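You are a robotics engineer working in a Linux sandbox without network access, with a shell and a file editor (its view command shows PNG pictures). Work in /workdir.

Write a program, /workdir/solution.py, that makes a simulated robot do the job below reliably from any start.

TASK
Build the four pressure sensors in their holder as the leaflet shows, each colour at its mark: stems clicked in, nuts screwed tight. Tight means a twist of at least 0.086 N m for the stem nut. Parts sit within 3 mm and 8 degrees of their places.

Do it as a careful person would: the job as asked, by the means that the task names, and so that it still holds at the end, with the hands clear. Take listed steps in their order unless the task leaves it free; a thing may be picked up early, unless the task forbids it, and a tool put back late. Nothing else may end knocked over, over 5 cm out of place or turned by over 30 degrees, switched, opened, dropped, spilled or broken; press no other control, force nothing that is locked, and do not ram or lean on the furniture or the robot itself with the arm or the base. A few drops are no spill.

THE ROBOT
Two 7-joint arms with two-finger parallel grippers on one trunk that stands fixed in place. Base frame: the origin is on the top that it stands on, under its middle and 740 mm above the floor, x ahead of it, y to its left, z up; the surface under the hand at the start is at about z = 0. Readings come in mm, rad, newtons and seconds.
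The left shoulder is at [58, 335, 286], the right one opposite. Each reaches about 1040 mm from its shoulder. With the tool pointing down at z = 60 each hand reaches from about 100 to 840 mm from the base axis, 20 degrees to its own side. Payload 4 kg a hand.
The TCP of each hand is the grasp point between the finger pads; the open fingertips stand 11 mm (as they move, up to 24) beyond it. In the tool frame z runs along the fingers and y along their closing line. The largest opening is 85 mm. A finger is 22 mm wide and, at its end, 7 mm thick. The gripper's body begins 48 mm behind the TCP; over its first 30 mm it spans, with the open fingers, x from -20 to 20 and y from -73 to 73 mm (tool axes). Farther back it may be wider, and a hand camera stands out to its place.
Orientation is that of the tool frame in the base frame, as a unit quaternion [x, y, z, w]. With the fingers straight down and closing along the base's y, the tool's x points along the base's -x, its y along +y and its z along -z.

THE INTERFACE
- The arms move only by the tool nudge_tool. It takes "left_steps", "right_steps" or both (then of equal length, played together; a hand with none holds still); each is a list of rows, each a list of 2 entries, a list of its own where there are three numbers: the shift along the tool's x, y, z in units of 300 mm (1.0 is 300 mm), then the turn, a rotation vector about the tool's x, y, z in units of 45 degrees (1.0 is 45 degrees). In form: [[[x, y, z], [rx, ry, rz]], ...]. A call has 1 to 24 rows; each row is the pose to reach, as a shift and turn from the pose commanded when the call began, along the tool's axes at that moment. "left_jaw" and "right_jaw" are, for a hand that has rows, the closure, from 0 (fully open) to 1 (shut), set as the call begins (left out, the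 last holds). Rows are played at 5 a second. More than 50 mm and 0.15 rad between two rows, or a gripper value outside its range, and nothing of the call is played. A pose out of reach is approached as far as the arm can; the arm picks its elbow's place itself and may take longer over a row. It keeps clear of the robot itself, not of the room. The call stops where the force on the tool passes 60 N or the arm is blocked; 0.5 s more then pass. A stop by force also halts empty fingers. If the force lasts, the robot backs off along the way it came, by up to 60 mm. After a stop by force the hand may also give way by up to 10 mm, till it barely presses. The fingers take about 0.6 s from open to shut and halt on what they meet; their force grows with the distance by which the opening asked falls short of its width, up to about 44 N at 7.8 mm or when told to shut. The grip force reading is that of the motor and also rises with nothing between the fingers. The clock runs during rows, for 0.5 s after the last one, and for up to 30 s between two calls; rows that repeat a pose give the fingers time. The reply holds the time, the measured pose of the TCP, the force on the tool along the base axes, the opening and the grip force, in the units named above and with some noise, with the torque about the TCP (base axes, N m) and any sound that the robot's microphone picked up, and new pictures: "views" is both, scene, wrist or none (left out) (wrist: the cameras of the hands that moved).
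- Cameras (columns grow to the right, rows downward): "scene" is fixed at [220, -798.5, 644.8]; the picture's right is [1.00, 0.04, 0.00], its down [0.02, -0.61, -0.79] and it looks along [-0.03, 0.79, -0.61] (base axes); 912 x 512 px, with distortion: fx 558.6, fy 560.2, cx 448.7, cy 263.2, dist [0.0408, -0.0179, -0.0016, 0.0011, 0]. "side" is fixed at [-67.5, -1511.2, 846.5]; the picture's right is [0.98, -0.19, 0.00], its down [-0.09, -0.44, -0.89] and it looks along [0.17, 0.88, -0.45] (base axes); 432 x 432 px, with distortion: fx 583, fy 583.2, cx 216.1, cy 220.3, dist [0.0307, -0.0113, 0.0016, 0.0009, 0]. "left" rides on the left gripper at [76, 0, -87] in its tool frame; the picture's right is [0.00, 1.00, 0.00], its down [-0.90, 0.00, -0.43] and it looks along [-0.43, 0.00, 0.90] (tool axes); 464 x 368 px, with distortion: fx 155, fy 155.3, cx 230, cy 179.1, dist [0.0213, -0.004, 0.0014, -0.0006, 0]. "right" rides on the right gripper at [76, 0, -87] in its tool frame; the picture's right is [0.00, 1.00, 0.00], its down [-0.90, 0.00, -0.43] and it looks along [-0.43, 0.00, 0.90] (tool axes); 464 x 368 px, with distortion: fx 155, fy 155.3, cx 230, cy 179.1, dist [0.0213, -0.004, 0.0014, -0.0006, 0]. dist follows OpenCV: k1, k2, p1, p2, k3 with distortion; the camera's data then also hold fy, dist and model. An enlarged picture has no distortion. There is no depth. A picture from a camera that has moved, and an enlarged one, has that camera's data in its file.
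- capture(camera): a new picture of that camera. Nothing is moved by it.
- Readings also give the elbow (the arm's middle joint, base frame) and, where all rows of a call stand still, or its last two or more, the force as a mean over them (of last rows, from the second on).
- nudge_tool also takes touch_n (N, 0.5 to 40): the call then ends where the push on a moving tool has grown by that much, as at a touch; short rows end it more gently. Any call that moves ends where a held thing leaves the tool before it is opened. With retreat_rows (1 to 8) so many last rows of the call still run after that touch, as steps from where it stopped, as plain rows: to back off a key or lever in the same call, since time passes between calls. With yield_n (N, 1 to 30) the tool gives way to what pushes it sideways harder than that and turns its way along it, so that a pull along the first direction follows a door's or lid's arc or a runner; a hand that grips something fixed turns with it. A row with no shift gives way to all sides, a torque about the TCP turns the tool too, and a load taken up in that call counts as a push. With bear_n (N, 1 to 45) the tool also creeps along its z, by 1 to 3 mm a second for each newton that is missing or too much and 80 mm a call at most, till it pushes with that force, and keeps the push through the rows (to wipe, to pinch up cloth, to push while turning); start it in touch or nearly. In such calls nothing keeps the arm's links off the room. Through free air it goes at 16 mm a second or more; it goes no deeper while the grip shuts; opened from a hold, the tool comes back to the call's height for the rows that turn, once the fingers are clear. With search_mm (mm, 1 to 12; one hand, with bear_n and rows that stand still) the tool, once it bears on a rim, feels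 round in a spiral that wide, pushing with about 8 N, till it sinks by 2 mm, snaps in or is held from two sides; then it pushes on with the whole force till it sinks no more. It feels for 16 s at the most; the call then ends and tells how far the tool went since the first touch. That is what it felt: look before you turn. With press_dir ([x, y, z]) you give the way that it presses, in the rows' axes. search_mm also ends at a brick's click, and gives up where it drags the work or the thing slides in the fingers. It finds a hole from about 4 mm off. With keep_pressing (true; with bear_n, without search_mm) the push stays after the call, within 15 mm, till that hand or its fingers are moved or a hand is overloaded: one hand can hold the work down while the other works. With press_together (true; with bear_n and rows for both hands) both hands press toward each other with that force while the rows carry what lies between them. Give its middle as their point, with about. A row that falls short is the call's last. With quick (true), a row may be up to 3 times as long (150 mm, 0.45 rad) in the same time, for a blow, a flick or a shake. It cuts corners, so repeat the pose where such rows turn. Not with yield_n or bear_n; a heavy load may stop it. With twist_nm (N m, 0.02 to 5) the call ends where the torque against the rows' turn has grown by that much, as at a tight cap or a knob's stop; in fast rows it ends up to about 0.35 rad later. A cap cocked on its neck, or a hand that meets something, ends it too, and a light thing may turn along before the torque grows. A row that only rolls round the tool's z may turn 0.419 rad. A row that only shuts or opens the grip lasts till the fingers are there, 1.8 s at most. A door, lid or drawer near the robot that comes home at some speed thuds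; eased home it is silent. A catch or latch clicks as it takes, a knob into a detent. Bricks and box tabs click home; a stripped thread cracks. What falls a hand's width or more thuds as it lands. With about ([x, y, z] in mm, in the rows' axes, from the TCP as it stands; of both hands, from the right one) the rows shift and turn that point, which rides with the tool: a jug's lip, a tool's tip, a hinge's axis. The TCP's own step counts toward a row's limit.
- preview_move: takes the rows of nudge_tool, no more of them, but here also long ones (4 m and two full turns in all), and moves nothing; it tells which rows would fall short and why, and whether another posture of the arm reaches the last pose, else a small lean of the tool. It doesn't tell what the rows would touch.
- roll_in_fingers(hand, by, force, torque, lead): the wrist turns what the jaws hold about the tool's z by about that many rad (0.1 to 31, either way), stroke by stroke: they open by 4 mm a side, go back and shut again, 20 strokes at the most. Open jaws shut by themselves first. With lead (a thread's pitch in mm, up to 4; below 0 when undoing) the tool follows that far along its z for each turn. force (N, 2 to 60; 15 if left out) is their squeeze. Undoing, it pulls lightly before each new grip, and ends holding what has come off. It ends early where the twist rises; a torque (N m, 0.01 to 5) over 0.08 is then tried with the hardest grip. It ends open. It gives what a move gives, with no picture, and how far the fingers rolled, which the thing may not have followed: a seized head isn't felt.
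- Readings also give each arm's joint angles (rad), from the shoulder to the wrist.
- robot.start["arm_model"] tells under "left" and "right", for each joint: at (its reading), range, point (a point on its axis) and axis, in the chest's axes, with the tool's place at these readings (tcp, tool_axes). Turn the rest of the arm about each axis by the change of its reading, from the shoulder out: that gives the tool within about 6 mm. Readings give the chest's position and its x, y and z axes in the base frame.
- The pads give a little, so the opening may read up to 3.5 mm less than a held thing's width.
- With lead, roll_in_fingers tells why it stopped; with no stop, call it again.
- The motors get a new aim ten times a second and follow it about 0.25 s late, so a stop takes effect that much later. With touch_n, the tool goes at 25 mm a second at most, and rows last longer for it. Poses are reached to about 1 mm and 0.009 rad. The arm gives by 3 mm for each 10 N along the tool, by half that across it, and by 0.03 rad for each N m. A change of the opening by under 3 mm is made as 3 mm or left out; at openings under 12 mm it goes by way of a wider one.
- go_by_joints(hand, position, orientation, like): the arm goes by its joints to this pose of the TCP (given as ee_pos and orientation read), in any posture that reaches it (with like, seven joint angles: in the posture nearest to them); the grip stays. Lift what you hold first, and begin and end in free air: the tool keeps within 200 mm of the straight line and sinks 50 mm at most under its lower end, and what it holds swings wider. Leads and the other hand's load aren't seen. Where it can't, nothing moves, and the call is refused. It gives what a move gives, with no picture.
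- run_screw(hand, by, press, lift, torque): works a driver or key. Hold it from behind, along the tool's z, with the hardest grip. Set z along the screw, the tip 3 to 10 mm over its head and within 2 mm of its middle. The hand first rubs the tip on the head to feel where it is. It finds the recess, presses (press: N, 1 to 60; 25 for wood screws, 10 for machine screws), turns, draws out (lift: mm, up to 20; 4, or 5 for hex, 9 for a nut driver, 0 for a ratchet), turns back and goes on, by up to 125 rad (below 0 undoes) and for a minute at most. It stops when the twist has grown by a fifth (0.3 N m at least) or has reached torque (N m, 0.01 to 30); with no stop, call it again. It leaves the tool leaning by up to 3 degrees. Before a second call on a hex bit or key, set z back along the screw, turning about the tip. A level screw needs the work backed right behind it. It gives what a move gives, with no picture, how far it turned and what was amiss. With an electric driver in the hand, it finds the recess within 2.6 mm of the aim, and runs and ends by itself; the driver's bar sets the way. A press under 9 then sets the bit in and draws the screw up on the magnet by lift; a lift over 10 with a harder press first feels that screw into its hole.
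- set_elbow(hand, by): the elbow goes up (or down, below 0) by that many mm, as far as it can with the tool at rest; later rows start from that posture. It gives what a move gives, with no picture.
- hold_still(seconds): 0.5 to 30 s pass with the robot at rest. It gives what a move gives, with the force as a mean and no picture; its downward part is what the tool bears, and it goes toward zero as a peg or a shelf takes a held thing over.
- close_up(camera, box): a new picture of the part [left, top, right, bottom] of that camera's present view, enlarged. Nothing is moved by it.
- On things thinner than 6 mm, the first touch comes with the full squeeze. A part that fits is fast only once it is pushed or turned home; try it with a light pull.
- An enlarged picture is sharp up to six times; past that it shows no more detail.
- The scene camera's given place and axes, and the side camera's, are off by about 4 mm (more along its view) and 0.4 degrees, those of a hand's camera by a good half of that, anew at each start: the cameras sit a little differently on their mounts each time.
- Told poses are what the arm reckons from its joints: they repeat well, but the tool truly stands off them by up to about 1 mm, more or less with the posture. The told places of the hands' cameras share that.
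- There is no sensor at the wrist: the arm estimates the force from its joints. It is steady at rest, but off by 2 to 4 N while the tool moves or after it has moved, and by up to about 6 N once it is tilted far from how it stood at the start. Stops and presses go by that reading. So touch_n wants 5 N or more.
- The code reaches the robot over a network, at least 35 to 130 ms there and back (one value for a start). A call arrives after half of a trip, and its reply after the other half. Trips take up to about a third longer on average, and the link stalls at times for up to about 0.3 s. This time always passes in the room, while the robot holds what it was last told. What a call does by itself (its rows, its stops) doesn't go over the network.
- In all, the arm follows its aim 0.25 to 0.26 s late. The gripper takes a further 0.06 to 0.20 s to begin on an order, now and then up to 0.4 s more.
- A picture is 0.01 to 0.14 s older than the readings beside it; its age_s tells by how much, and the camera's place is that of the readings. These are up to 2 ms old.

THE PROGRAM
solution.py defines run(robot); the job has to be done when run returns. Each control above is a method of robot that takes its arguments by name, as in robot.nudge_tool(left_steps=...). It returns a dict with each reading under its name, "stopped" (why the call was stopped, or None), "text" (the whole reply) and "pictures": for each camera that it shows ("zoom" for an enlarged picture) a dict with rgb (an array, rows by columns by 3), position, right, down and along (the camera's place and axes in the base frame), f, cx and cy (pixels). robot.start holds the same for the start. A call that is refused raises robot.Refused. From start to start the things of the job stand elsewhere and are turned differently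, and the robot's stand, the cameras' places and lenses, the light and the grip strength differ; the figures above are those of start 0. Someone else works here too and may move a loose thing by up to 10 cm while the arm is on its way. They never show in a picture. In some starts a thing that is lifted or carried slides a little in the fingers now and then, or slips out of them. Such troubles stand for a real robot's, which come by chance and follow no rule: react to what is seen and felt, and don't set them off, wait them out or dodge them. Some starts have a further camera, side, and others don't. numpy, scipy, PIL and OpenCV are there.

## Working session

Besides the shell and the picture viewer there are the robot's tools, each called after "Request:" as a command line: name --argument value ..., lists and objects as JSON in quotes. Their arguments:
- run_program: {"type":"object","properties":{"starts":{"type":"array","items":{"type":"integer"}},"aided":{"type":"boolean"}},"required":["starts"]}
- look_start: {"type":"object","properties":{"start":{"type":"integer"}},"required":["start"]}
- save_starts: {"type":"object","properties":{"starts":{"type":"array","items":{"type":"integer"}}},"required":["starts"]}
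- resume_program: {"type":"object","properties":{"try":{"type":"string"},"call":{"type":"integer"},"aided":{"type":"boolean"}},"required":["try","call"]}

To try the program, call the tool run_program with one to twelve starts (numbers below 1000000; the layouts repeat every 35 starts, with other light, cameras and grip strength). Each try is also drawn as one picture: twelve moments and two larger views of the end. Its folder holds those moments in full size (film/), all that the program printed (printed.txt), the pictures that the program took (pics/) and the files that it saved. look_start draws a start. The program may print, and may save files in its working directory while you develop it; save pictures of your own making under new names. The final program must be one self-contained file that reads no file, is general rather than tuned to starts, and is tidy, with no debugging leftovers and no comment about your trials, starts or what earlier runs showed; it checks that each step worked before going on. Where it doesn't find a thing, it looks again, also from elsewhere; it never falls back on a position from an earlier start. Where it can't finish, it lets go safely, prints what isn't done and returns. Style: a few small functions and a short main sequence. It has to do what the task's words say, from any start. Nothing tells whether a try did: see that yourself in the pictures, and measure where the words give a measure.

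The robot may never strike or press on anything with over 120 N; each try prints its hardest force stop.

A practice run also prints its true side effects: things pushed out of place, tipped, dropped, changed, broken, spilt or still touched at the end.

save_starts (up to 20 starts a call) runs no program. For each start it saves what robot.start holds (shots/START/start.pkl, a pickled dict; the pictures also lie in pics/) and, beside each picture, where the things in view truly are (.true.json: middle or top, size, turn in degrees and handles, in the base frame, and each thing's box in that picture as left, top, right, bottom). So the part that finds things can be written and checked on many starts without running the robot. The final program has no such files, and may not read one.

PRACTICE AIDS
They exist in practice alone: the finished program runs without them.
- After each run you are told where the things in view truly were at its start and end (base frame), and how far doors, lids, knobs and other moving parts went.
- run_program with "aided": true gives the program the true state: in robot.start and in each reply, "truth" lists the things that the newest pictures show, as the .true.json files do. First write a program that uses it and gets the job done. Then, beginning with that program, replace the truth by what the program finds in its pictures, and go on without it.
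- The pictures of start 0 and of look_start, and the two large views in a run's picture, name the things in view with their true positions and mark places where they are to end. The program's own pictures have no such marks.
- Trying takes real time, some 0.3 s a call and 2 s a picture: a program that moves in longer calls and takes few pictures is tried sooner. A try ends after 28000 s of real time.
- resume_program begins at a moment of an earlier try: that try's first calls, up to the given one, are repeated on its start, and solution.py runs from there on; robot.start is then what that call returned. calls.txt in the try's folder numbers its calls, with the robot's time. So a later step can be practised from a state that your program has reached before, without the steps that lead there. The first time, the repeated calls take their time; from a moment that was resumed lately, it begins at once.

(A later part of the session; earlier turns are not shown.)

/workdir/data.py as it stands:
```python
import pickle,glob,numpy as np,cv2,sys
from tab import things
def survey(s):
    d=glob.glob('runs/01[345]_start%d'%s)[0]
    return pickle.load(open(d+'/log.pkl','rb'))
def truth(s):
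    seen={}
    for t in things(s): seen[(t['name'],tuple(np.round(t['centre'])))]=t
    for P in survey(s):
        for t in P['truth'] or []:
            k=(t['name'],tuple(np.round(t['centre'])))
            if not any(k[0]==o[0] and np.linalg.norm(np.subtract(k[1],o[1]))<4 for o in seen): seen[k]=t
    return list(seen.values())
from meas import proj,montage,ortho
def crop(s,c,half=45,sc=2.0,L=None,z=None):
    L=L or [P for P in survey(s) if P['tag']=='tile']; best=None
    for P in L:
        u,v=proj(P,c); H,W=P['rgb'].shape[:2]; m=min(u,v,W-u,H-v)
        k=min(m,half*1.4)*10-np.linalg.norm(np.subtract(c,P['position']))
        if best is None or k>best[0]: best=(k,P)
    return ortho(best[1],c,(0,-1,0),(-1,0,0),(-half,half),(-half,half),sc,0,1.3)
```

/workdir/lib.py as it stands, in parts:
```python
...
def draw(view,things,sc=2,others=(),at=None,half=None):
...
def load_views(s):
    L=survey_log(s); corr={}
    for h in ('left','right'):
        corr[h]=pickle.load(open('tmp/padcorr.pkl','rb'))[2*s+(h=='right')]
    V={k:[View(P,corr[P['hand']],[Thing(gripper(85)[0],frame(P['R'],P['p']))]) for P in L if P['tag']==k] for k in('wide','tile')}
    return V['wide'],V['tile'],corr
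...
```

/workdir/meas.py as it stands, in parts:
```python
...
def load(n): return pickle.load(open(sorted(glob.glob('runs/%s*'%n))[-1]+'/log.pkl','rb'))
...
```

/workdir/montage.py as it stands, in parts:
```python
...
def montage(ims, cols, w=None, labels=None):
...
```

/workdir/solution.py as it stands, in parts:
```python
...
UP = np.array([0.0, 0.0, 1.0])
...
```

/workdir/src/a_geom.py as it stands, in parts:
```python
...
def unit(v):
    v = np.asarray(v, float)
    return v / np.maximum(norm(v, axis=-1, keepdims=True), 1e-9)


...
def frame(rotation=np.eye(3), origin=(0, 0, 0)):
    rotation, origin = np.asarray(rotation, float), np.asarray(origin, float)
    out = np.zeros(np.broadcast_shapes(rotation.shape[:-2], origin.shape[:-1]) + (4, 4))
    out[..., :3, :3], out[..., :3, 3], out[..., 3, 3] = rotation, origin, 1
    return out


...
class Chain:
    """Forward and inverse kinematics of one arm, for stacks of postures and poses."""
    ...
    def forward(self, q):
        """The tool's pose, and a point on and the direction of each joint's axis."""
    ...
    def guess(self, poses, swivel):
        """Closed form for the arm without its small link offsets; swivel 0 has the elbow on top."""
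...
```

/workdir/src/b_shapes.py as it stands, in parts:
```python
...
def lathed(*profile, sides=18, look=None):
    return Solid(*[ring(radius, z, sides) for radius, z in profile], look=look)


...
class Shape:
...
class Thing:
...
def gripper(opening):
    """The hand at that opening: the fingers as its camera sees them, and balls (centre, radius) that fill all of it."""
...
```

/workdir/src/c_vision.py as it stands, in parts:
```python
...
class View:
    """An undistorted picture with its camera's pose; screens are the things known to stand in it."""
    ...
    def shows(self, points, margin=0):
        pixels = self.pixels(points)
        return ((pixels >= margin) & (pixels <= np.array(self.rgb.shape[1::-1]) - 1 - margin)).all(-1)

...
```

View /workdir/start0/pics/000_scene.png

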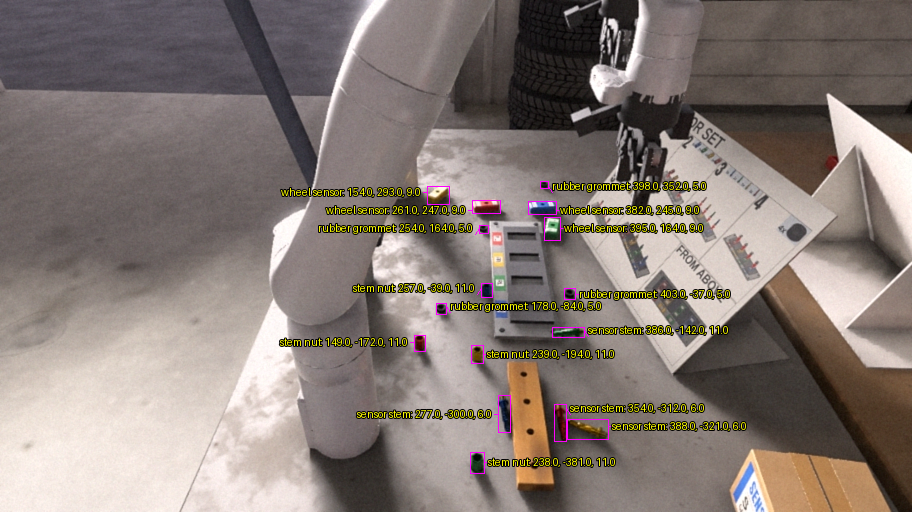

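```bash
cd /workdir && ls runs tmp | head -150; cat montage.py showlog.py; cat runs/010_start26/printed.txt | cut -c1-330 | head -70
```

```text
runs:
003_start1
004_start26
005_start26
006_start26
007_start26
008_start26
009_start26
010_start26
011_start26
012_start26
013_start0
013_start1
013_start10
013_start11
013_start2
013_start3
013_start4
013_start5
013_start6
013_start7
013_start8
013_start9
014_start12
014_start13
014_start14
014_start15
014_start16
014_start17
014_start18
014_start19
014_start20
014_start21
014_start22
014_start23
015_start24
015_start25
015_start26
015_start27
015_start28
015_start29
015_start30
015_start31
015_start32
015_start33
015_start34

tmp:
corr26.pkl
look1.py
look2.py
m1.png
m2.png
padcorr.pkl
scene0.pkl
scene1.pkl
scene10.pkl
scene11.pkl
scene12.pkl
scene13.pkl
scene14.pkl
scene15.pkl
scene16.pkl
scene17.pkl
scene18.pkl
scene19.pkl
scene2.pkl
scene20.pkl
scene21.pkl
scene22.pkl
scene23.pkl
scene24.pkl
scene25.pkl
scene26.pkl
scene27.pkl
scene28.pkl
scene29.pkl
scene3.pkl
scene30.pkl
scene31.pkl
scene32.pkl
scene33.pkl
scene34.pkl
scene4.pkl
scene5.pkl
scene6.pkl
scene7.pkl
scene8.pkl
scene9.pkl
import sys, cv2, numpy as np
def montage(ims, cols, w=None, labels=None):
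    out=[]
    for i,im in enumerate(ims):
        if isinstance(im,str): im=cv2.imread(im)
        if w: im=cv2.resize(im,(w,int(im.shape[0]*w/im.shape[1])),interpolation=cv2.INTER_AREA if w<im.shape[1] else cv2.INTER_CUBIC)
        im=im.copy()
        if labels: cv2.putText(im,str(labels[i]),(4,16),0,0.5,(0,255,255),1)
        out.append(im)
    H=max(i.shape[0] for i in out); W=max(i.shape[1] for i in out)
    rows=(len(out)+cols-1)//cols
    M=np.zeros((rows*H,cols*W,3),np.uint8)
    for i,im in enumerate(out):
        r,c=divmod(i,cols); M[r*H:r*H+im.shape[0],c*W:c*W+im.shape[1]]=im
    return M
if __name__=='__main__':
    o,cols,w=sys.argv[1],int(sys.argv[2]),int(sys.argv[3])
    fs=sys.argv[4:]
    cv2.imwrite(o,montage(fs,cols,w,[f[-28:] for f in fs]))
import sys,pickle,cv2,glob
from montage import montage
d=sorted(glob.glob('runs/%s*'%sys.argv[1]))[-1]
L=pickle.load(open(d+'/log.pkl','rb'))
sel=eval(sys.argv[2]) if len(sys.argv)>2 else range(len(L))
sel=[i for i in sel if i<len(L)]
cols=int(sys.argv[3]) if len(sys.argv)>3 else 4
w=int(sys.argv[4]) if len(sys.argv)>4 else 464
print(d,len(L))
cv2.imwrite('tmp/m1.png',montage([L[i]['rgb'][...,::-1] for i in sel],cols,w,['%d %s'%(i,L[i]['tag']) for i in sel]))
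grip t 194.0 p [253.0, 162.8, 33.2] F [-4.0, 1.3, -0.9] T [-0.27, -0.53, -0.01] open 25.9 35.2 | [] dt 1.0
sensor down t 207.0 p [380.2, -45.2, 46.7] F [-1.7, 1.7, 1.0] T [-0.35, -0.18, 0.16] open 25.9 35.1 | ["stopped in row 11 (right hand): the force on the tool changed by as much as was asked; the commanded pose now lies on the row's line, as far along as the tool got"] dt 2.2
   TRUE wheel sensor [379.0, -45.0, 17.0] -90.0 0 {'foot_top_z': [8.0, 25.0]}
touch [ 327.82748649 -538.52501376   23.55275404] t 223.6 p [328.1, -539.2, 22.1] F [-2.4, 1.6, -1.7] T [0.35, -0.58, 0.1] open 25.9 0.0 | ["stopped in row 20 (right hand): the force on the tool changed by as much as was asked; the commanded pose now lies on the row's line, as far along as the tool got"] dt 2.2
grip t 226.0 p [327.5, -538.7, 23.1] F [-2.0, 1.8, -3.2] T [0.48, -0.55, -0.02] open 9.7 35.1 | [] dt 0.9
   TRUE sensor stem [334.0, -524.0, 157.0] -44.0 96 {'foot_top_z': [144.0, 169.0]}
hover t 243.6 p [361.2, -44.5, 70.4] F [-4.1, 1.8, -2.3] T [-0.07, -0.93, -0.22] open 9.7 34.7 | [] dt 1.1
   TRUE sensor stem [380.0, -44.0, 57.0] 164.0 0 {'foot_top_z': [30.0, 84.0]}
stem down t 247.9 p [361.6, -44.6, 57.2] F [-2.3, 2.6, 0.1] T [-0.17, -0.8, -0.43] open 9.7 34.8 | ["stopped in row 16 (right hand): the force on the tool changed by as much as was asked; the commanded pose now lies on the row's line, as far along as the tool got"] dt 3.2
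   TRUE sensor stem [380.0, -44.0, 44.0] 164.0 0 {'foot_top_z': [17.0, 71.0]}
bear 10 t 250.6 p [361.9, -44.4, 56.9] F [-5.0, 0.4, 10.1] T [-0.22, -0.95, -0.41] open 9.7 34.7 | [] dt 2.8
   TRUE sensor stem [381.0, -44.0, 44.0] 164.0 0 {'foot_top_z': [17.0, 71.0]}
bear 15 t 253.1 p [361.9, -44.4, 56.8] F [-5.1, -0.3, 13.5] T [-0.17, -0.93, -0.26] open 9.7 34.9 | [] dt 3.4
   TRUE sensor stem [381.0, -44.0, 44.0] 163.0 0 {'foot_top_z': [17.0, 71.0]}
bear 20 t 255.5 p [363.0, -44.3, 53.9] F [-4.4, 0.9, 20.2] T [-0.29, -0.99, -0.3] open 9.7 34.9 | [] dt 2.9
   TRUE sensor stem [382.0, -44.0, 44.0] 163.0 4 {'foot_top_z': [16.0, 71.0]}
bear 30 t 258.0 p [362.1, -44.7, 49.9] F [-7.6, -5.0, 30.4] T [0.04, -1.06, 0.28] open 9.7 34.8 | ['heard: snap'] dt 3.0
   TRUE sensor stem [381.0, -44.0, 43.0] 163.0 0 {'foot_top_z': [16.0, 70.0]}
dict_keys(['stopped', 'text', 'time_s', 'left_ee_pos', 'left_orientation', 'left_contact_force', 'left_mean force', 'left_torque', 'left_opening', 'left_grip_force', 'left_joint angles', 'left_elbow', 'right_ee_pos', 'right_orientation', 'right_contact_force', 'right_mean force', 'right_torque', 'right_opening', 'right_grip_forc
open t 260.2 p [362.0, -44.7, 50.0] F [-2.1, 2.5, -0.9] T [-0.14, -0.68, -0.22] open 25.6 0.1 | [] dt 1.4
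   TRUE sensor stem [380.0, -45.0, 43.0] 163.0 0 {'foot_top_z': [16.0, 70.0]}
grip t 275.9 p [223.7, -70.0, 26.0] F [-1.2, 2.5, 0.4] T [-0.36, -0.21, -0.09] open 15.1 3.3 | [] dt 1.4
hover t 283.4 p [379.4, -45.1, 101.5] F [-1.2, 2.8, -2.1] T [-0.31, -0.13, -0.23] open 15.1 2.6 | [] dt 1.6
   TRUE rubber grommet [380.0, -45.0, 81.0] 91.0 0 {'foot_top_z': [76.0, 85.0]}
grommet down t 288.7 p [378.8, -44.8, 53.7] F [-4.4, 2.5, -1.3] T [-0.39, -0.56, 0.0] open 18.0 11.2 | ["stopped in row 23 (right hand): the force on the tool changed by as much as was asked; the commanded pose now lies on the row's line, as far along as the tool got"] dt 6.2
   TRUE rubber grommet [380.0, -44.0, 33.0] 91.0 0 {'foot_top_z': [28.0, 37.0]}
   TRUE rubber grommet [380.0, -44.0, 33.0] 91.0 0 {'foot_top_z': [28.0, 37.0]}
over t 318.5 p [180.7, -356.6, 68.2] F [0.8, -1.0, -0.4] T [0.32, 0.04, -0.02] open 28.1 0.1 | [] dt 0.8
grip t 325.5 p [180.1, -355.5, 29.1] F [1.1, 0.0, 1.9] T [0.15, 0.05, -0.12] open 14.8 34.8 | [] dt 1.6
hover t 333.9 p [383.7, -44.2, 106.4] F [0.0, -1.2, -1.9] T [0.31, 0.05, -0.09] open 14.8 34.9 | [] dt 1.4
   TRUE stem nut [379.0, -45.0, 88.0] -133.0 1 {'foot_top_z': [78.0, 99.0]}
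nut down t 337.6 p [384.4, -43.9, 83.3] F [2.1, -0.3, 0.8] T [0.23, 0.08, 0.02] open 14.8 34.7 | ["stopped in row 14 (left hand): the force on the tool changed by as much as was asked; the commanded pose now lies on the row's line, as far along as the tool got"] dt 3.9
   TRUE stem nut [379.0, -45.0, 65.0] -133.0 1 {'foot_top_z': [54.0, 76.0]}
   TRUE stem nut [380.0, -45.0, 54.0] -133.0 0 {'foot_top_z': [43.0, 64.0]}
regrasp t 352.8 p [380.6, -45.5, 74.3] F [-0.4, 0.7, -1.7] T [0.03, 0.03, -0.03] open 25.9 0.1 | [] dt 0.6
roll t 384.5 p [380.0, -44.8, 72.8] F [1.1, 1.0, -0.9] T [0.14, 0.14, -0.01] open 24.1 0.1 | ['fingers rolled: 6.283', 'strokes: 4'] dt 38.8
   TRUE stem nut [380.0, -45.0, 53.0] -133.0 0 {'foot_top_z': [42.0, 63.0]}
roll t 416.4 p [379.7, -44.5, 72.3] F [-0.5, 0.4, -1.3] T [0.19, -0.13, 0.05] open 22.7 0.1 | ['fingers rolled: 6.283', 'strokes: 4'] dt 37.6
   TRUE stem nut [380.0, -44.0, 52.0] -134.0 0 {'foot_top_z': [41.0, 62.0]}
roll t 447.9 p [379.8, -44.6, 72.0] F [0.6, -1.2, -0.1] T [0.22, 0.1, -0.02] open 22.7 0.2 | ['fingers rolled: 6.283', 'strokes: 4'] dt 36.2
   TRUE stem nut [381.0, -44.0, 51.0] -133.0 0 {'foot_top_z': [40.0, 61.0]}
roll t 479.8 p [379.6, -43.4, 72.4] F [0.1, 0.5, -0.8] T [0.04, -0.13, 0.03] open 24.1 0.0 | ['fingers rolled: 6.283', 'strokes: 4'] dt 42.6
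   TRUE stem nut [380.0, -45.0, 50.0] -133.0 0 {'foot_top_z': [39.0, 60.0]}
roll t 511.6 p [379.0, -44.0, 73.1] F [0.0, 0.1, -0.7] T [0.13, -0.06, -0.02] open 24.1 0.0 | ['fingers rolled: 6.283', 'strokes: 4'] dt 45.1
   TRUE stem nut [379.0, -44.0, 49.0] -132.0 0 {'foot_top_z': [38.0, 59.0]}
roll t 543.1 p [377.8, -45.0, 74.6] F [-0.4, 2.2, -1.3] T [-0.2, 0.03, 0.11] open 24.1 0.0 | ['fingers rolled: 6.283', 'strokes: 4'] dt 46.2
   TRUE stem nut [380.0, -45.0, 48.0] -132.0 0 {'foot_top_z': [37.0, 58.0]}
roll t 554.9 p [377.7, -45.2, 74.6] F [2.2, 0.7, -1.2] T [0.06, 0.27, -0.02] open 24.1 0.0 | ['fingers rolled: 0.035', 'strokes: 2', 'stopped: the twist at the wrist rose to the torque asked for'] dt 14.8
   TRUE stem nut [380.0, -45.0, 48.0] -144.0 0 {'foot_top_z': [37.0, 58.0]}
the twist at the wrist rose to the torque asked for
```

```bash
cd /workdir && python3 showlog.py 010 "range(24)" 5 380 && python3 - <<'E'
import pickle
d=pickle.load(open('shots/0/start.pkl','rb'))
print({k:(v if k not in('pictures','text') else '...') for k,v in d.items()})
print({k:(v if k!='rgb' else v.shape) for k,v in d['pictures']['left'].items()})
E
```

```text
runs/010_start26 22
{'stopped': None, 'text': '...', 'time_s': 0.0, 'left_ee_pos': [479.7, 255.6, 290.1], 'left_orientation': [0.001, 1.0, 0.0, 0.0], 'left_contact_force': [0.0, 0.0, 0.0], 'left_torque': [0.0, 0.0, 0.0], 'left_opening': 85.1, 'left_grip_force': 0.0, 'left_joint angles': [-0.312, 0.38, -0.695, 1.538, 0.248, 1.312, 2.731], 'left_elbow': [203.1, 382.9, 677.8], 'right_ee_pos': [450.8, -90.7, 244.7], 'right_orientation': [0.0, 1.0, 0.0, 0.0], 'right_contact_force': [0.0, 0.0, 0.0], 'right_torque': [0.0, 0.0, 0.0], 'right_opening': 85.1, 'right_grip_force': 0.0, 'right_joint angles': [0.216, 0.457, -0.499, 1.534, 0.229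, 1.208, 2.389], 'right_elbow': [240.0, -297.1, 665.0], 'chest position': [-0.0, 0.0, 285.9], 'chest axes': [[1.0, -0.0004, 0.0], [0.0004, 1.0, 0.0], [0.0, 0.0, 1.0]], 'pictures': '...', 'arm_model': {'left': {'at': [-0.31276, 0.37996, -0.69516, 1.53816, 0.24819, 1.31266, 2.73214], 'range': [[-3.05433, 3.05433], [-2.19911, 2.19911], [-3.05433, 3.05433], [0.03491, 2.53073], [-3.05433, 3.05433], [-2.04204, 2.04204], [-3.05433, 3.05433]], 'point': [[60.0, 330.0, -128.3], [58.3, 335.1, 0.0], [130.6, 365.2, 195.4], [202.8, 383.4, 392.3], [385.5, 297.1, 340.8], [479.4, 256.0, 313.8], [479.4, 255.8, 146.4]], 'axis': [[0.0, 0.0, -1.0], [-0.3077, 0.9515, 0.0], [0.3529, 0.1141, 0.9287], [0.3296, 0.9137, -0.2376], [0.8867, -0.386, -0.2545], [0.3992, 0.9169, 0.0], [0.0007, -0.0003, -1.0]], 'slides': [False, False, False, False, False, False, False], 'tcp': [479.5, 255.8, 4.3], 'tool_axes': [[-1.0, 0.0011, -0.0007], [0.0011, 1.0, -0.0003], [0.0007, -0.0003, -1.0]]}, 'right': {'at': [0.2166, 0.45797, -0.49829, 1.53414, 0.22811, 1.20759, 2.38848], 'range': [[-3.05433, 3.05433], [-2.19911, 2.19911], [-3.05433, 3.05433], [0.03491, 2.53073], [-3.05433, 3.05433], [-2.04204, 2.04204], [-3.05433, 3.05433]], 'point': [[60.0, -330.0, -128.3], [61.2, -335.2, 0.0], [153.4, -321.5, 188.7], [240.3, -296.6, 378.8], [378.6, -158.5, 306.1], [450.8, -90.7, 268.5], [450.7, -90.6, 101.1]], 'axis': [[0.0, 0.0, 1.0], [-0.2149, 0.9766, 0.0], [-0.4317, -0.095, -0.897], [-0.6075, 0.7657, 0.2113], [-0.6822, -0.6392, 0.3551], [-0.6838, 0.7297, -0.0001], [-0.0002, -0.0001, 1.0]], 'slides': [False, False, False, False, False, False, False], 'tcp': [450.7, -90.5, -41.0], 'tool_axes': [[-1.0, 0.0002, -0.0002], [0.0002, 1.0, 0.0001], [0.0002, 0.0001, -1.0]]}}}
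{'position': array([404.1, 255.8, 378.2]), 'right': array([0.0031, 1.    , 0.0018]), 'down': array([ 0.9022, -0.0035,  0.4314]), 'along': array([ 4.314e-01,  4.000e-04, -9.022e-01]), 'f': 155.0, 'cx': 230.0, 'cy': 179.1, 'fy': 155.3, 'dist': array([ 0.0213, -0.004 ,  0.0014, -0.0006,  0.    ]), 'model': 'radial', 'age_s': 0.084, 'rgb': (368, 464, 3)}
```

View /workdir/tmp/m1.png

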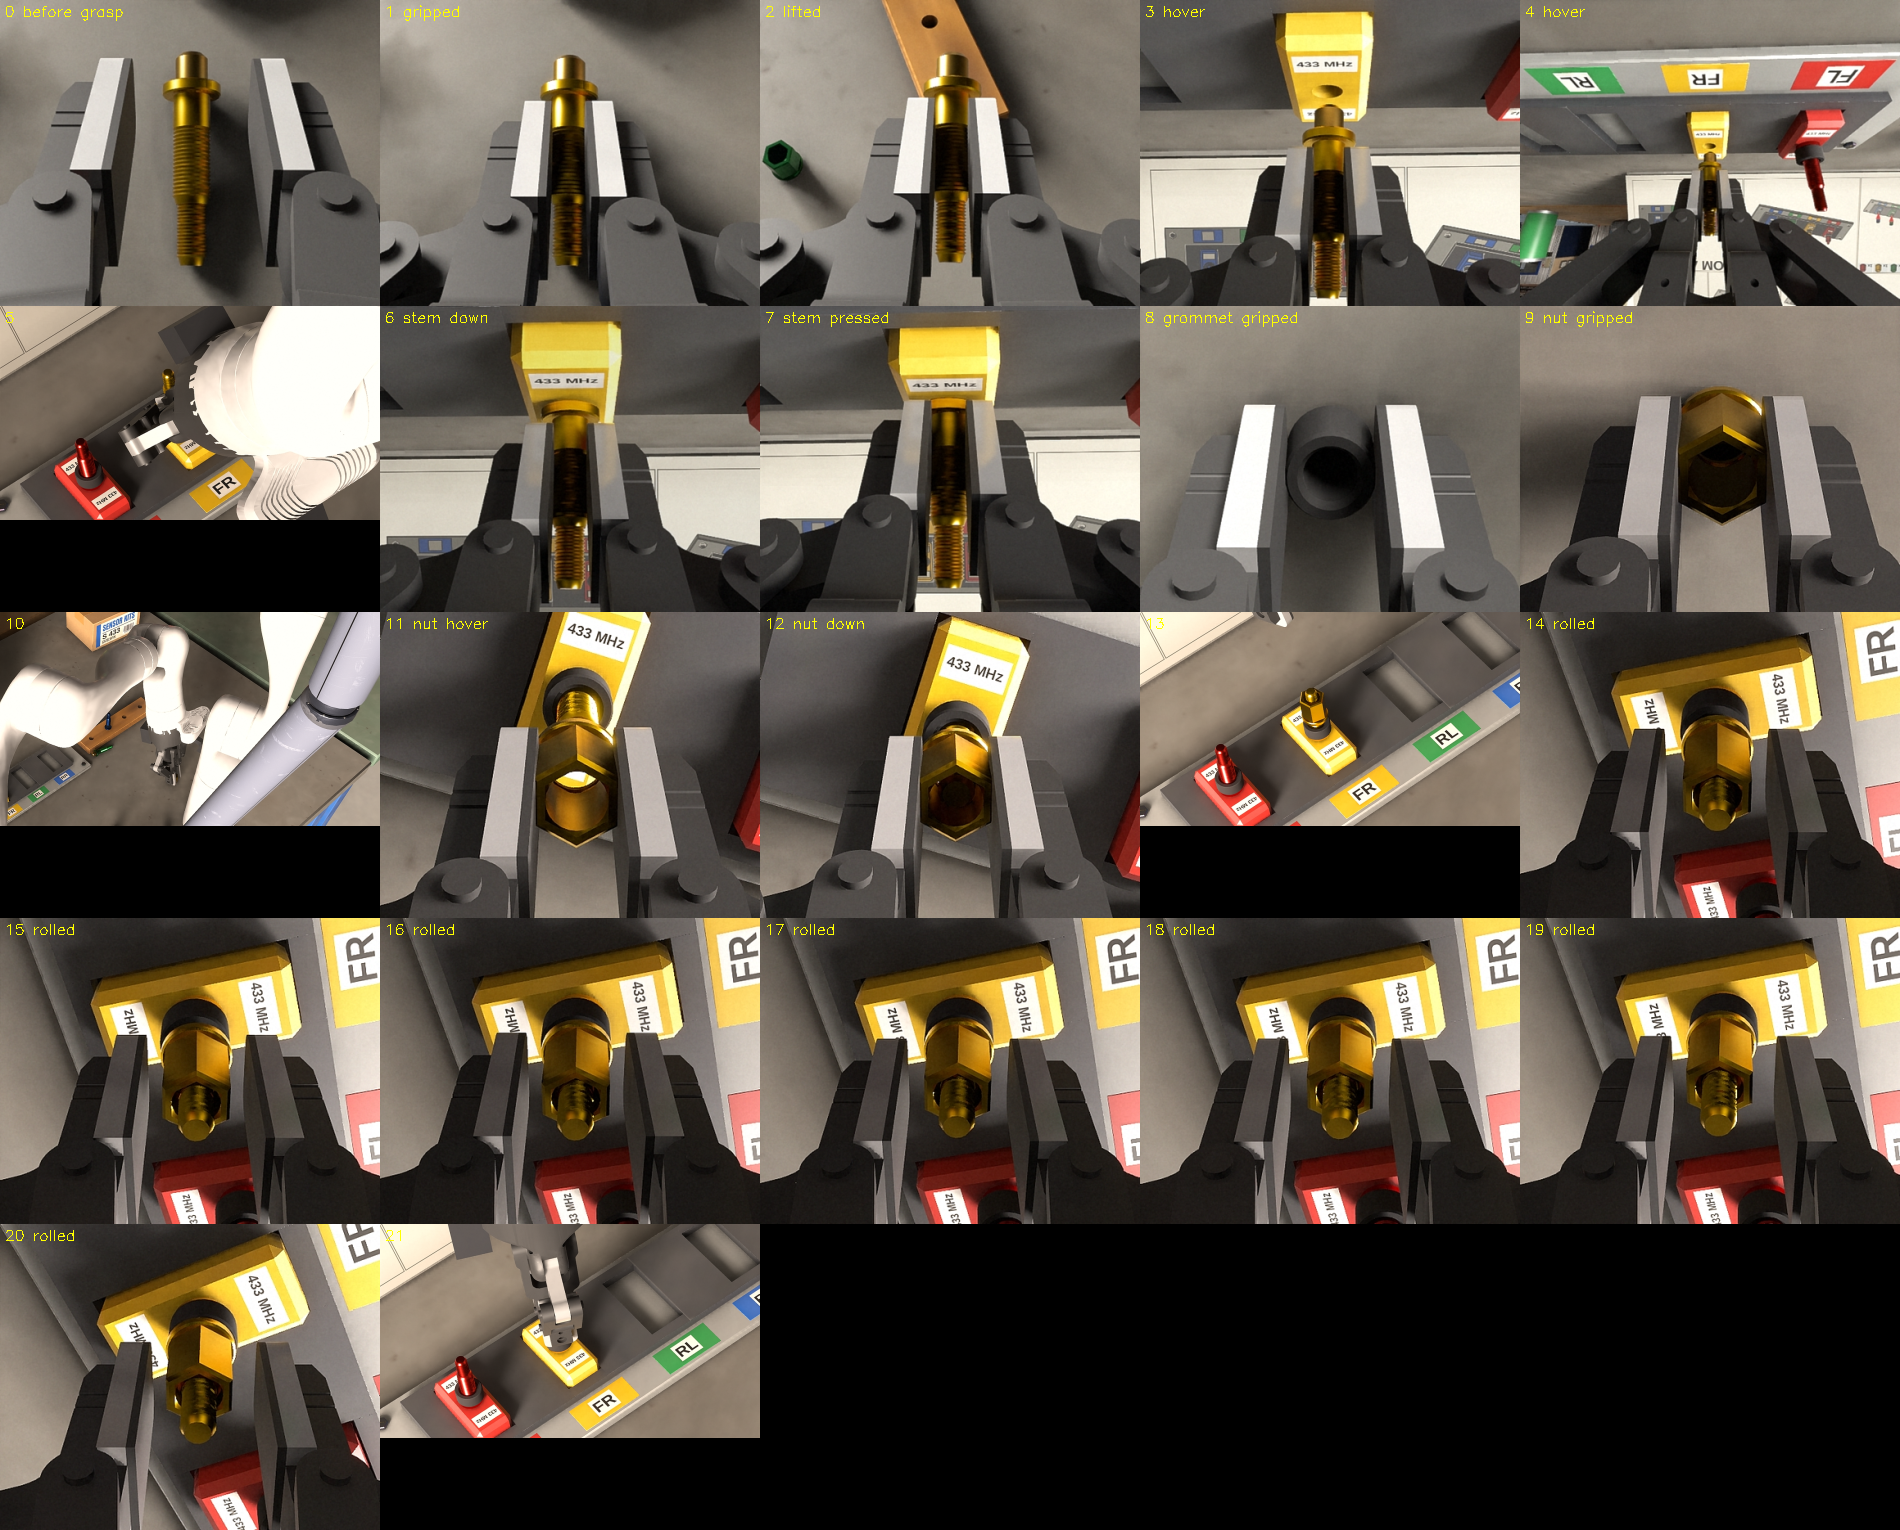

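```bash
cd /workdir && df -h . | tail -1 && du -sh runs && ls runs/010_start26 runs/010_start26/pics | head -30 && head -5 runs/010_start26/calls.txt | cut -c1-200 && ls -la --time-style=full-iso runs/013_start*/printed.txt && python3 - <<'E'
from lib import *
import glob
d=pickle.load(open('shots/26/start.pkl','rb'))
C={h:Chain(d['arm_model'][h],frame(np.transpose(d['chest axes']),d['chest position'])) for h in('left','right')}
for h in C: print(C[h].points,C[h].axes,C[h].tool)
for r in ['005','006','007','008','009','010']:
  for f in glob.glob('runs/%s*/log.pkl'%r):
    last=None
    for P in pickle.load(open(f,'rb')):
        if 'q' not in P: continue
        q=np.array(P['q'])
        if last is not None and abs(q-last).max()<0.2: continue
        last=q
        T,p,a=C[P['hand']].forward(q); ah=unit(p[5]-p[1]); asd=unit(np.cross(UP,ah)); e=p[3]-p[1]
        print(r,P['hand'],P['tag'],P['p'],q,'sw %.2f'%np.arctan2(e@asd,e@np.cross(ah,asd)),C[P['hand']].guess(T[None],0)[0][4:])
print(len(gripper(20)[1]))
E
```

```text
/dev/vda        252G  2.6G   79G   4% /
979M	runs
runs/010_start26:
calls.txt
film
film.png
log.pkl
pics
printed.txt
solution.py

runs/010_start26/pics:
154_zoom.json
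154_zoom.png
174_scene.json
174_scene.png
178_zoom.json
178_zoom.png
183_zoom.json
183_zoom.png
185_zoom.json
185_zoom.png
186_scene.json
186_scene.png
194_zoom.json
194_zoom.png
195_zoom.json
195_zoom.png
196_scene.json
196_scene.png
197_scene.json
197_scene.png
1 4.0 s nudge_tool
2 9.9 s go_by_joints
3 11.4 s hold_still
4 12.4 s nudge_tool
5 13.4 s nudge_tool
-rw-r--r-- 1 agent agent 0 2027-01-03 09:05:33.362737738 +0000 runs/013_start0/printed.txt
-rw-r--r-- 1 agent agent 0 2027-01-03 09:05:32.706028129 +0000 runs/013_start1/printed.txt
-rw-r--r-- 1 agent agent 0 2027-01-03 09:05:46.987283803 +0000 runs/013_start10/printed.txt
-rw-r--r-- 1 agent agent 0 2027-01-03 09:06:05.460332961 +0000 runs/013_start11/printed.txt
-rw-r--r-- 1 agent agent 0 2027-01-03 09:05:32.236331560 +0000 runs/013_start2/printed.txt
-rw-r--r-- 1 agent agent 0 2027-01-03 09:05:48.944043133 +0000 runs/013_start3/printed.txt
-rw-r--r-- 1 agent agent 0 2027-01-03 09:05:47.953806665 +0000 runs/013_start4/printed.txt
-rw-r--r-- 1 agent agent 0 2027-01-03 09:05:33.203456044 +0000 runs/013_start5/printed.txt
-rw-r--r-- 1 agent agent 0 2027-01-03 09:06:05.916240282 +0000 runs/013_start6/printed.txt
-rw-r--r-- 1 agent agent 0 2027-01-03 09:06:05.416368305 +0000 runs/013_start7/printed.txt
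-rw-r--r-- 1 agent agent 0 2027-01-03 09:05:48.275010004 +0000 runs/013_start8/printed.txt
-rw-r--r-- 1 agent agent 0 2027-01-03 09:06:05.043891248 +0000 runs/013_start9/printed.txt
[[  60.1   330.    157.5 ]
 [  60.09  335.36  285.8 ]
 [  60.05  341.72  496.23]
 [  60.08  335.35  706.55]
 [  59.98  328.98  914.92]
 [  59.98  328.85 1020.92]
 [  60.01  328.75 1188.42]] [[ 0.  0. -1.]
 [-0.  1.  0.]
 [-0.  0.  1.]
 [ 0.  1. -0.]
 [-0.  0.  1.]
 [ 0.  1. -0.]
 [-0.  0.  1.]] [[  -1.      0.     -0.     59.98]
 [  -0.     -1.      0.    328.83]
 [  -0.      0.      1.   1330.42]
 [   0.      0.      0.      1.  ]]
[[  60.1  -330.    157.5 ]
 [  60.1  -335.33  285.8 ]
 [  60.11 -341.71  496.21]
 [  60.05 -335.36  706.56]
 [  59.97 -328.91  914.96]
 [  60.02 -328.77 1020.96]
 [  60.06 -328.63 1188.36]] [[ 0.  0.  1.]
 [-0.  1.  0.]
 [ 0.  0. -1.]
 [-0.  1.  0.]
 [ 0. -0. -1.]
 [-0.  1.  0.]
 [ 0.  0. -1.]] [[  -1.      0.     -0.     60.02]
 [  -0.     -1.     -0.   -328.66]
 [  -0.     -0.      1.   1330.46]
 [   0.      0.      0.      1.  ]]
006 right holder [ 395.7 -100.1  243. ] [ 0.59  0.3  -0.    1.72  0.    1.13  2.54] sw -0.01 [0.   1.13 2.53]
006 right holder [ 376.1 -189.9  132.9] [0.41 0.35 0.   2.09 0.   0.71 2.73] sw -0.01 [0.   0.71 2.71]
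006 right holder [376.1 -10.  132.9] [ 0.81  0.53  0.03  1.76 -0.02  0.86  2.37] sw 0.00 [0.   0.86 2.34]
006 right holder [ 359.6 -176.1  213.3] [0.47 0.18 0.   1.98 0.   0.97 1.1 ] sw -0.01 [-0.    0.98  1.08]
006 right holder [ 303.8 -100.   212.9] [ 0.78  0.18  0.04  1.99 -0.01  0.97 -0.74] sw 0.00 [ 0.    0.97 -0.77]
006 right holder [ 323.9 -200.3  132.5] [ 0.47  0.25  0.03  2.25 -0.01  0.64 -0.44] sw -0.00 [ 0.    0.64 -0.47]
006 right holder [324.    0.4 133.3] [ 0.88  0.48 -0.02  1.85  0.01  0.81 -0.91] sw -0.02 [ 0.    0.81 -0.91]
006 right holder [360.1 -23.7 212.9] [ 0.81  0.38  0.03  1.71 -0.01  1.05 -2.35] sw 0.00 [-0.    1.06 -2.37]
006 right grommet [349.5 -81.9  73.5] [ 0.7   0.53 -0.01  2.05  0.01  0.56  1.9 ] sw -0.02 [0.   0.57 1.9 ]
006 right sensor [349.9  51.   73. ] [ 0.93  0.68  0.02  1.72 -0.02  0.74  1.71] sw -0.00 [-0.    0.75  1.69]
006 right stemlie [ 399. -334.   73.] [-0.02  0.47 -0.    2.18 -0.    0.48  2.63] sw -0.01 [-0.    0.48  2.62]
006 right stemlie [ 399.5 -563.2   73. ] [-0.22  0.62  0.56  1.96 -0.5   0.69 -2.57] sw 0.31 [-0.    0.61 -3.07]
006 right nut [ 330.2 -487.3   72.8] [-0.01  0.51  0.7   2.28 -0.64  0.56 -2.46] sw 0.32 [-0.    0.44  3.13]
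006 right stemside [ 385.2 -361.    89.9] [0.67 0.73 0.04 2.25 1.07 0.92 0.2 ] sw 0.01 [1.06 0.95 0.19]
006 right gripper [379.2 -59.9 300.3] [-0.12  0.53 -0.01  2.26 -1.4   1.44  2.79] sw -0.02 [-1.42  1.44  2.79]
007 right sensor hover [379.7  24.5  55.2] [ 0.8   0.71 -0.06  1.73  0.06  0.7   2.26] sw -0.05 [0.   0.71 2.3 ]
007 right stem gripped [ 370.3 -394.6   45.9] [-0.22  0.52 -0.01  2.27  0.01  0.35  2.3 ] sw -0.02 [-0.01  0.35  2.29]
007 right stem hover [380.3  24.7  70.5] [ 0.77  0.69 -0.1   1.71  0.09  0.74  1.19] sw -0.08 [-0.    0.75  1.26]
007 right grommet gripped [284.3 -44.1  25.3] [ 0.84  0.63 -0.09  2.13  0.13  0.39  1.06] sw -0.07 [-0.    0.4   1.18]
007 right grommet hover [380.2  24.7 102. ] [ 0.76  0.63 -0.12  1.7   0.09  0.81  1.18] sw -0.08 [-0.    0.82  1.25]
008 right nut gripped [ 264.9 -449.6   29.8] [-0.58  0.52 -0.05  2.53  0.23  0.1   2.5 ] sw -0.04 [-0.03  0.09  2.74]
008 right nut hover [380.5  25.  108.2] [ 0.56  0.67 -0.43  1.67  0.35  0.88  1.07] sw -0.29 [0.   0.85 1.36]
008 right rolled [380.9  27.1  85.8] [ 0.87  0.66  0.04  1.71 -0.04  0.78 -0.53] sw 0.01 [ 0.    0.78 -0.57]
009 right before grasp [ 328.1 -538.8   48.4] [-1.22  1.01 -0.03  1.72 -0.6   1.28  2.84] sw -0.04 [-0.63  1.28  2.86]
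009 right lifted [ 328.1 -538.2  173.5] [-1.26  0.75 -0.1   1.73 -0.56  1.48  2.66] sw -0.08 [-0.6   1.5   2.71]
009 right hover [366.4 -50.6 103.9] [ 0.09  1.21 -1.5   2.53  2.    1.6   0.99] sw -1.28 [2.65 0.59 0.09]
009 right stem pressed [371.6 -45.1  57.4] [ 0.14  1.5  -1.47  2.55  2.21  1.86  1.03] sw -1.48 [ 2.76  0.84 -0.07]
009 right grommet gripped [224.1 -70.   26.1] [ 0.98  0.57 -0.02  2.32  0.02  0.25  1.59] sw -0.03 [-0.02  0.26  1.62]
009 left nut gripped [ 181.8 -351.4   57.1] [ 1.4   1.18  0.03  0.65 -0.02  1.32 -2.73] sw 0.01 [ 0.    1.34 -2.75]
009 left nut hover [380.8 -45.  107.9] [ 1.21  0.7   0.57  1.64 -0.45  0.94 -1.82] sw -0.36 [-0.01  0.88 -2.21]
010 right before grasp [ 328.4 -538.2   48.2] [-1.23  1.01 -0.04  1.73 -0.6   1.28  2.84] sw -0.05 [-0.63  1.28  2.87]
010 right lifted [ 328.6 -538.1  173.7] [-1.27  0.75 -0.11  1.73 -0.56  1.47  2.66] sw -0.09 [-0.6   1.5   2.71]
010 right hover [361.2 -44.5  70.4] [1.33 0.66 0.13 2.32 1.67 0.58 0.25] sw 0.07 [1.65 0.66 0.28]
010 right grommet gripped [223.7 -70.   26. ] [ 0.99  0.57 -0.02  2.32  0.05  0.24  1.57] sw -0.03 [-0.    0.25  1.61]
010 left nut gripped [ 180.1 -355.5   29.1] [ 1.27  1.22 -0.05  0.68 -0.21  1.25  1.62] sw 0.08 [-0.25  1.28  1.63]
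010 left nut hover [383.7 -44.2 106.4] [ 0.67  0.73 -0.09  1.5  -0.18  1.04  2.21] sw 0.07 [-0.25  1.06  2.25]
010 left rolled [380.  -44.8  72.8] [ 0.74  0.72 -0.2   1.66  0.19  0.78  0.78] sw 0.15 [0.01 0.77 0.93]
010 left rolled [377.7 -45.2  74.6] [ 0.61  0.74 -0.43  1.67  0.42  0.81  0.75] sw 0.30 [0.02 0.76 1.08]
646
```

```bash
cd /workdir && python3 - <<'E'
from lib import *
ims=[]
POLE=Shape('p',[lathed((25,0),(25,400),look='any')],grain=6); COL=Shape('c',[lathed((47,0),(47,335),look='any')],grain=6)
for s in (25,30,2,33):
    W,T,c=load_views(s)
    th=[Thing(POLE,frame()),Thing(COL,frame(origin=(60,330,0))),Thing(COL,frame(origin=(60,-330,0)))]
    ims+=[draw(v,th,1) for v in W[:3]]+[cv2.resize(cv2.imread('shots/%d/pics/000_scene.png'%s),(640,360))]
cv2.imwrite('tmp/m1.png',np.vstack([np.hstack([cv2.copyMakeBorder(i,0,376-i.shape[0],0,0,0) for i in ims[k:k+4]]) for k in range(0,16,4)]))
E
```

```text
(no output)
```

View /workdir/tmp/m1.png

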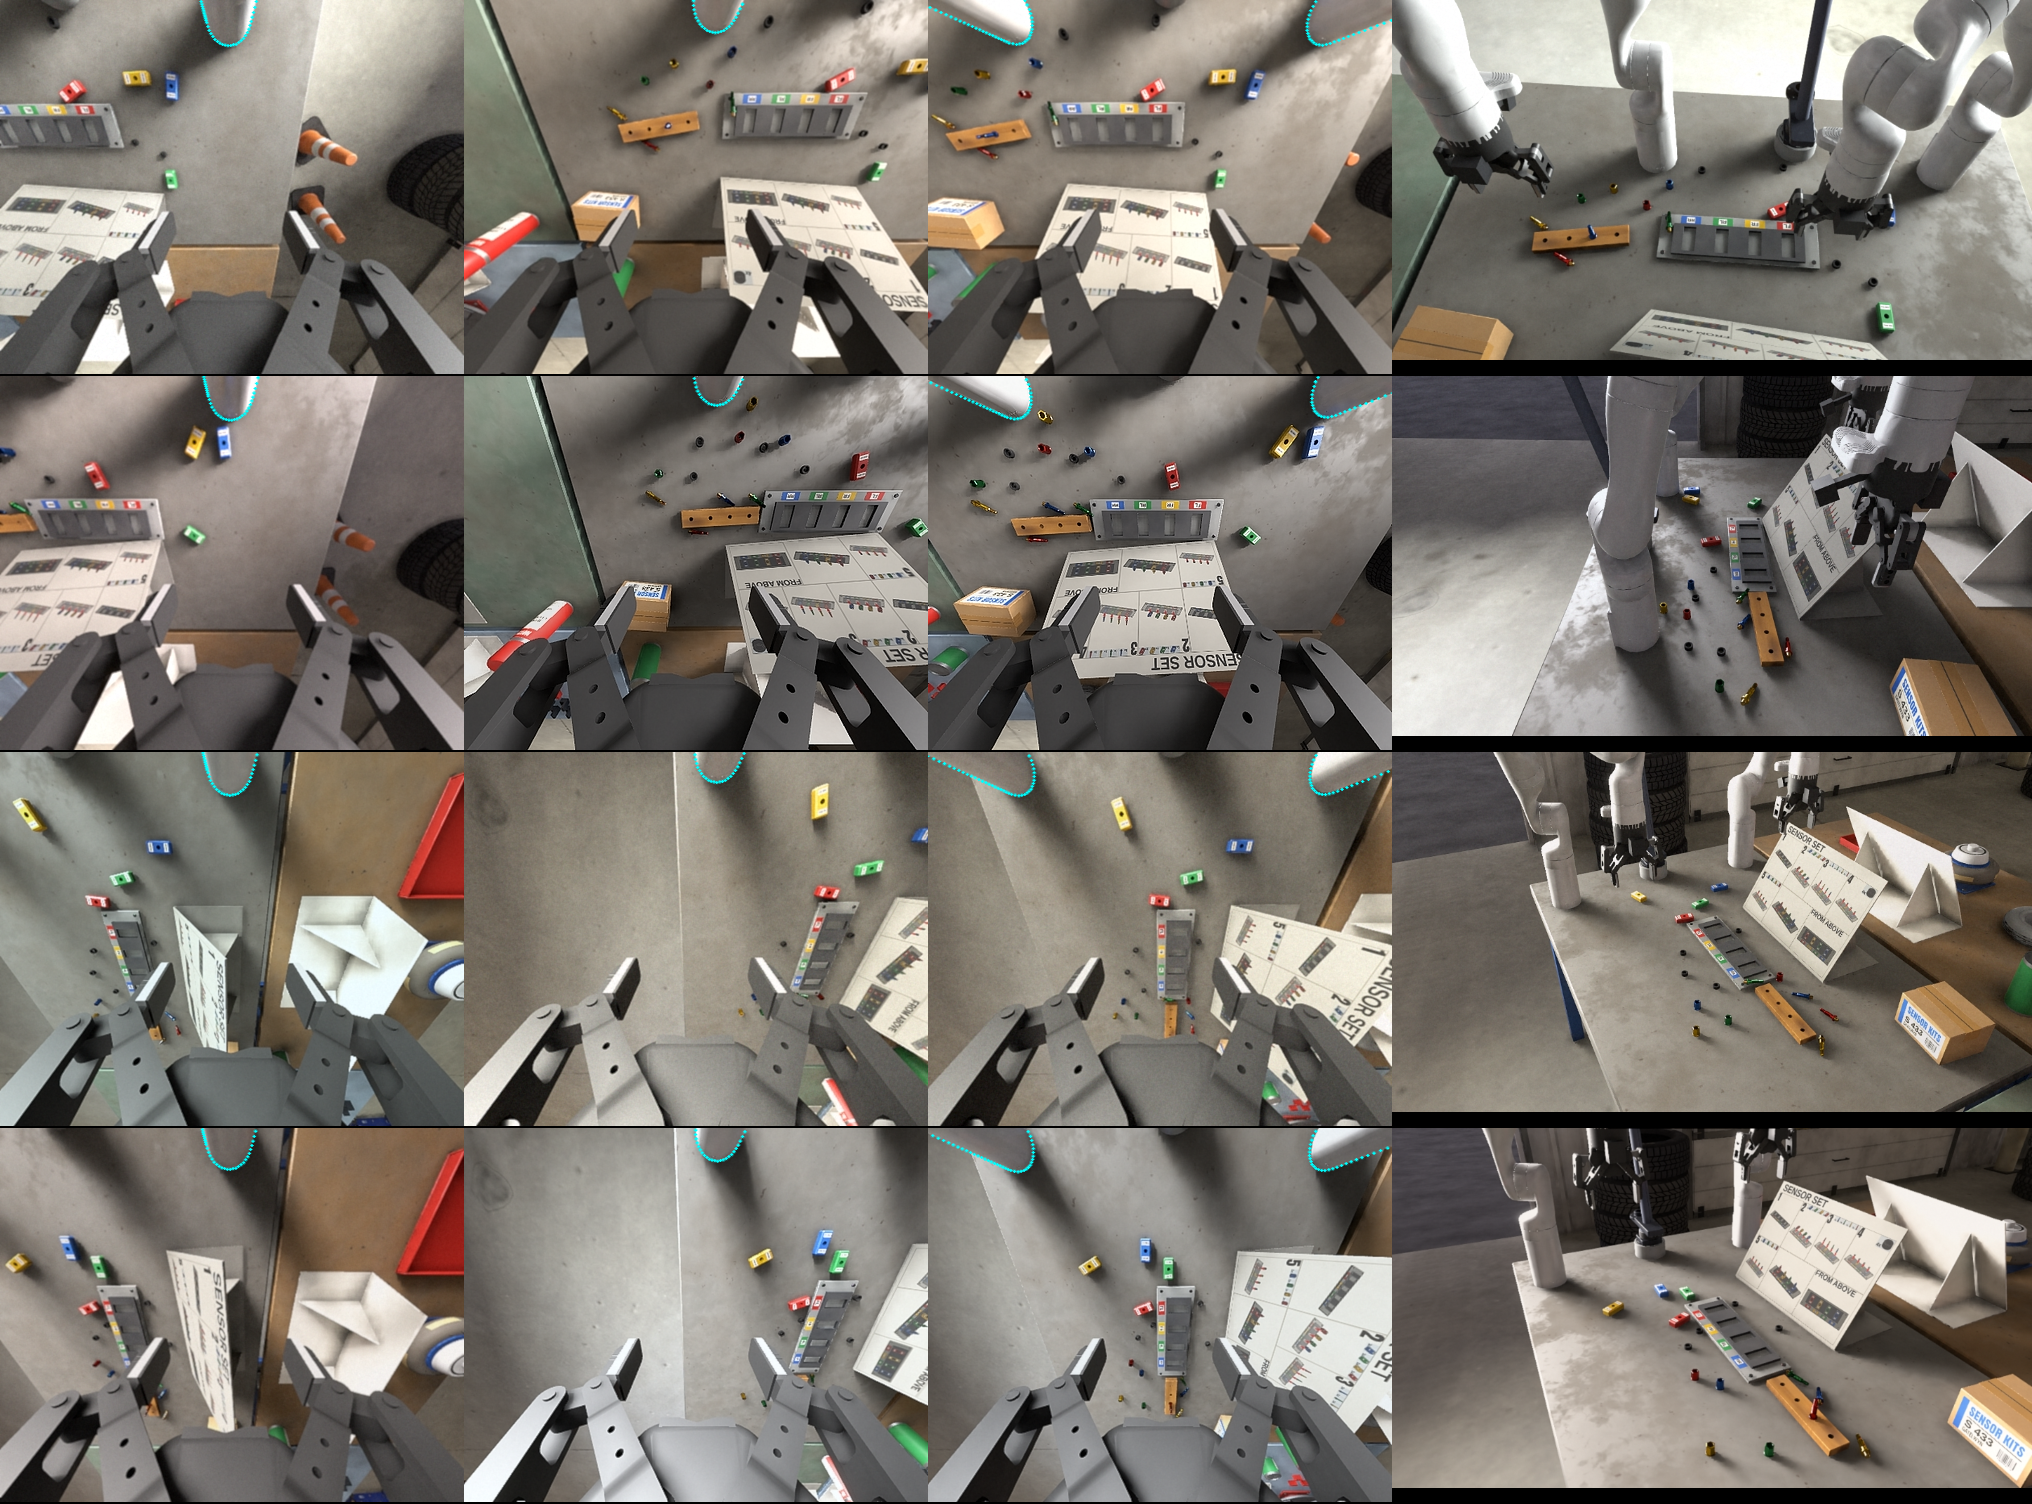

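```bash
cd /workdir && python3 - <<'E'
from lib import *
ims=[]
POLE=Shape('p',[lathed((45,0),(45,40),look='any'),lathed((15,40),(15,600),look='any')],grain=5)
for s in range(35):
    d=pickle.load(open('shots/%d/start.pkl'%s,'rb'))
    for cam in ('scene','side'):
        if cam not in d['pictures']: continue
        P=dict(d['pictures'][cam]); K=np.array([[P['f'],0,P['cx']],[0,P['fy'],P['cy']],[0,0,1]]); P['rgb']=cv2.undistort(P['rgb'],K,P['dist'])
        v=View(P)
        if v.shows(np.array([0,0,60.]),40) and norm(v.eye)<1250: ims.append(draw(v,[Thing(POLE,frame())],3,at=[0,0,70],half=160)); print(s,cam,v.eye)
cv2.imwrite('tmp/m1.png',montage(ims[:18],6))
E
```

```text
0 scene [ 220.  -798.5  644.8]
1 scene [241.9 701.8 666.6]
3 scene [  89.2 -216.  1122.3]
4 side [ 13.2 830.2 415.8]
5 scene [979.8 424.1 646.5]
5 side [-56.3 956.4 407.2]
6 scene [ 351.7 -686.1  685.5]
6 side [-307.1 -665.4  547.7]
7 scene [173.8 778.4 615.8]
8 scene [ 155.1 -853.6  663.1]
8 side [715.5 611.  327.8]
9 scene [-214.5  327.3  915.9]
9 side [ 174.8 -955.3  446.2]
10 scene [  112.5 -1018.3   390. ]
11 scene [901.7   9.9 835.4]
11 side [ -87.8 -878.5  397.6]
12 scene [-29.5 428.3 911.7]
12 side [  63.9 -968.7  339.9]
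13 scene [ 229.7 -685.3  933.1]
13 side [ -33.7 -986.2  346.7]
14 side [   -2.4 -1007.7   376.2]
15 scene [908.1 155.7 764.8]
16 scene [ 365.6 -706.9  857.6]
18 scene [ 784.3 -574.6  781.2]
18 side [  -47.1 -1009.    384.7]
19 scene [407.  671.2 828.6]
19 side [ -53.1   48.4 1125.2]
21 scene [ 913.6 -442.4  664.6]
23 scene [ 809.8 -203.2  839.1]
24 scene [ 103.5 -952.3  643.5]
24 side [401.1 708.8 490.3]
25 scene [ 750.9 -170.5  911.6]
25 side [ -81.1  -18.4 1033.2]
26 scene [-248.7  275.7  981.3]
27 side [  45.3 1119.   460.2]
29 scene [  17.2 -116.5 1019.6]
30 scene [ 209.9 -868.4  618. ]
30 side [-338.3  525.2  517.9]
31 scene [-95.2 496.6 738.6]
31 side [ 498.8 -977.8  511.4]
34 scene [ 970.1 -207.4  725. ]
```

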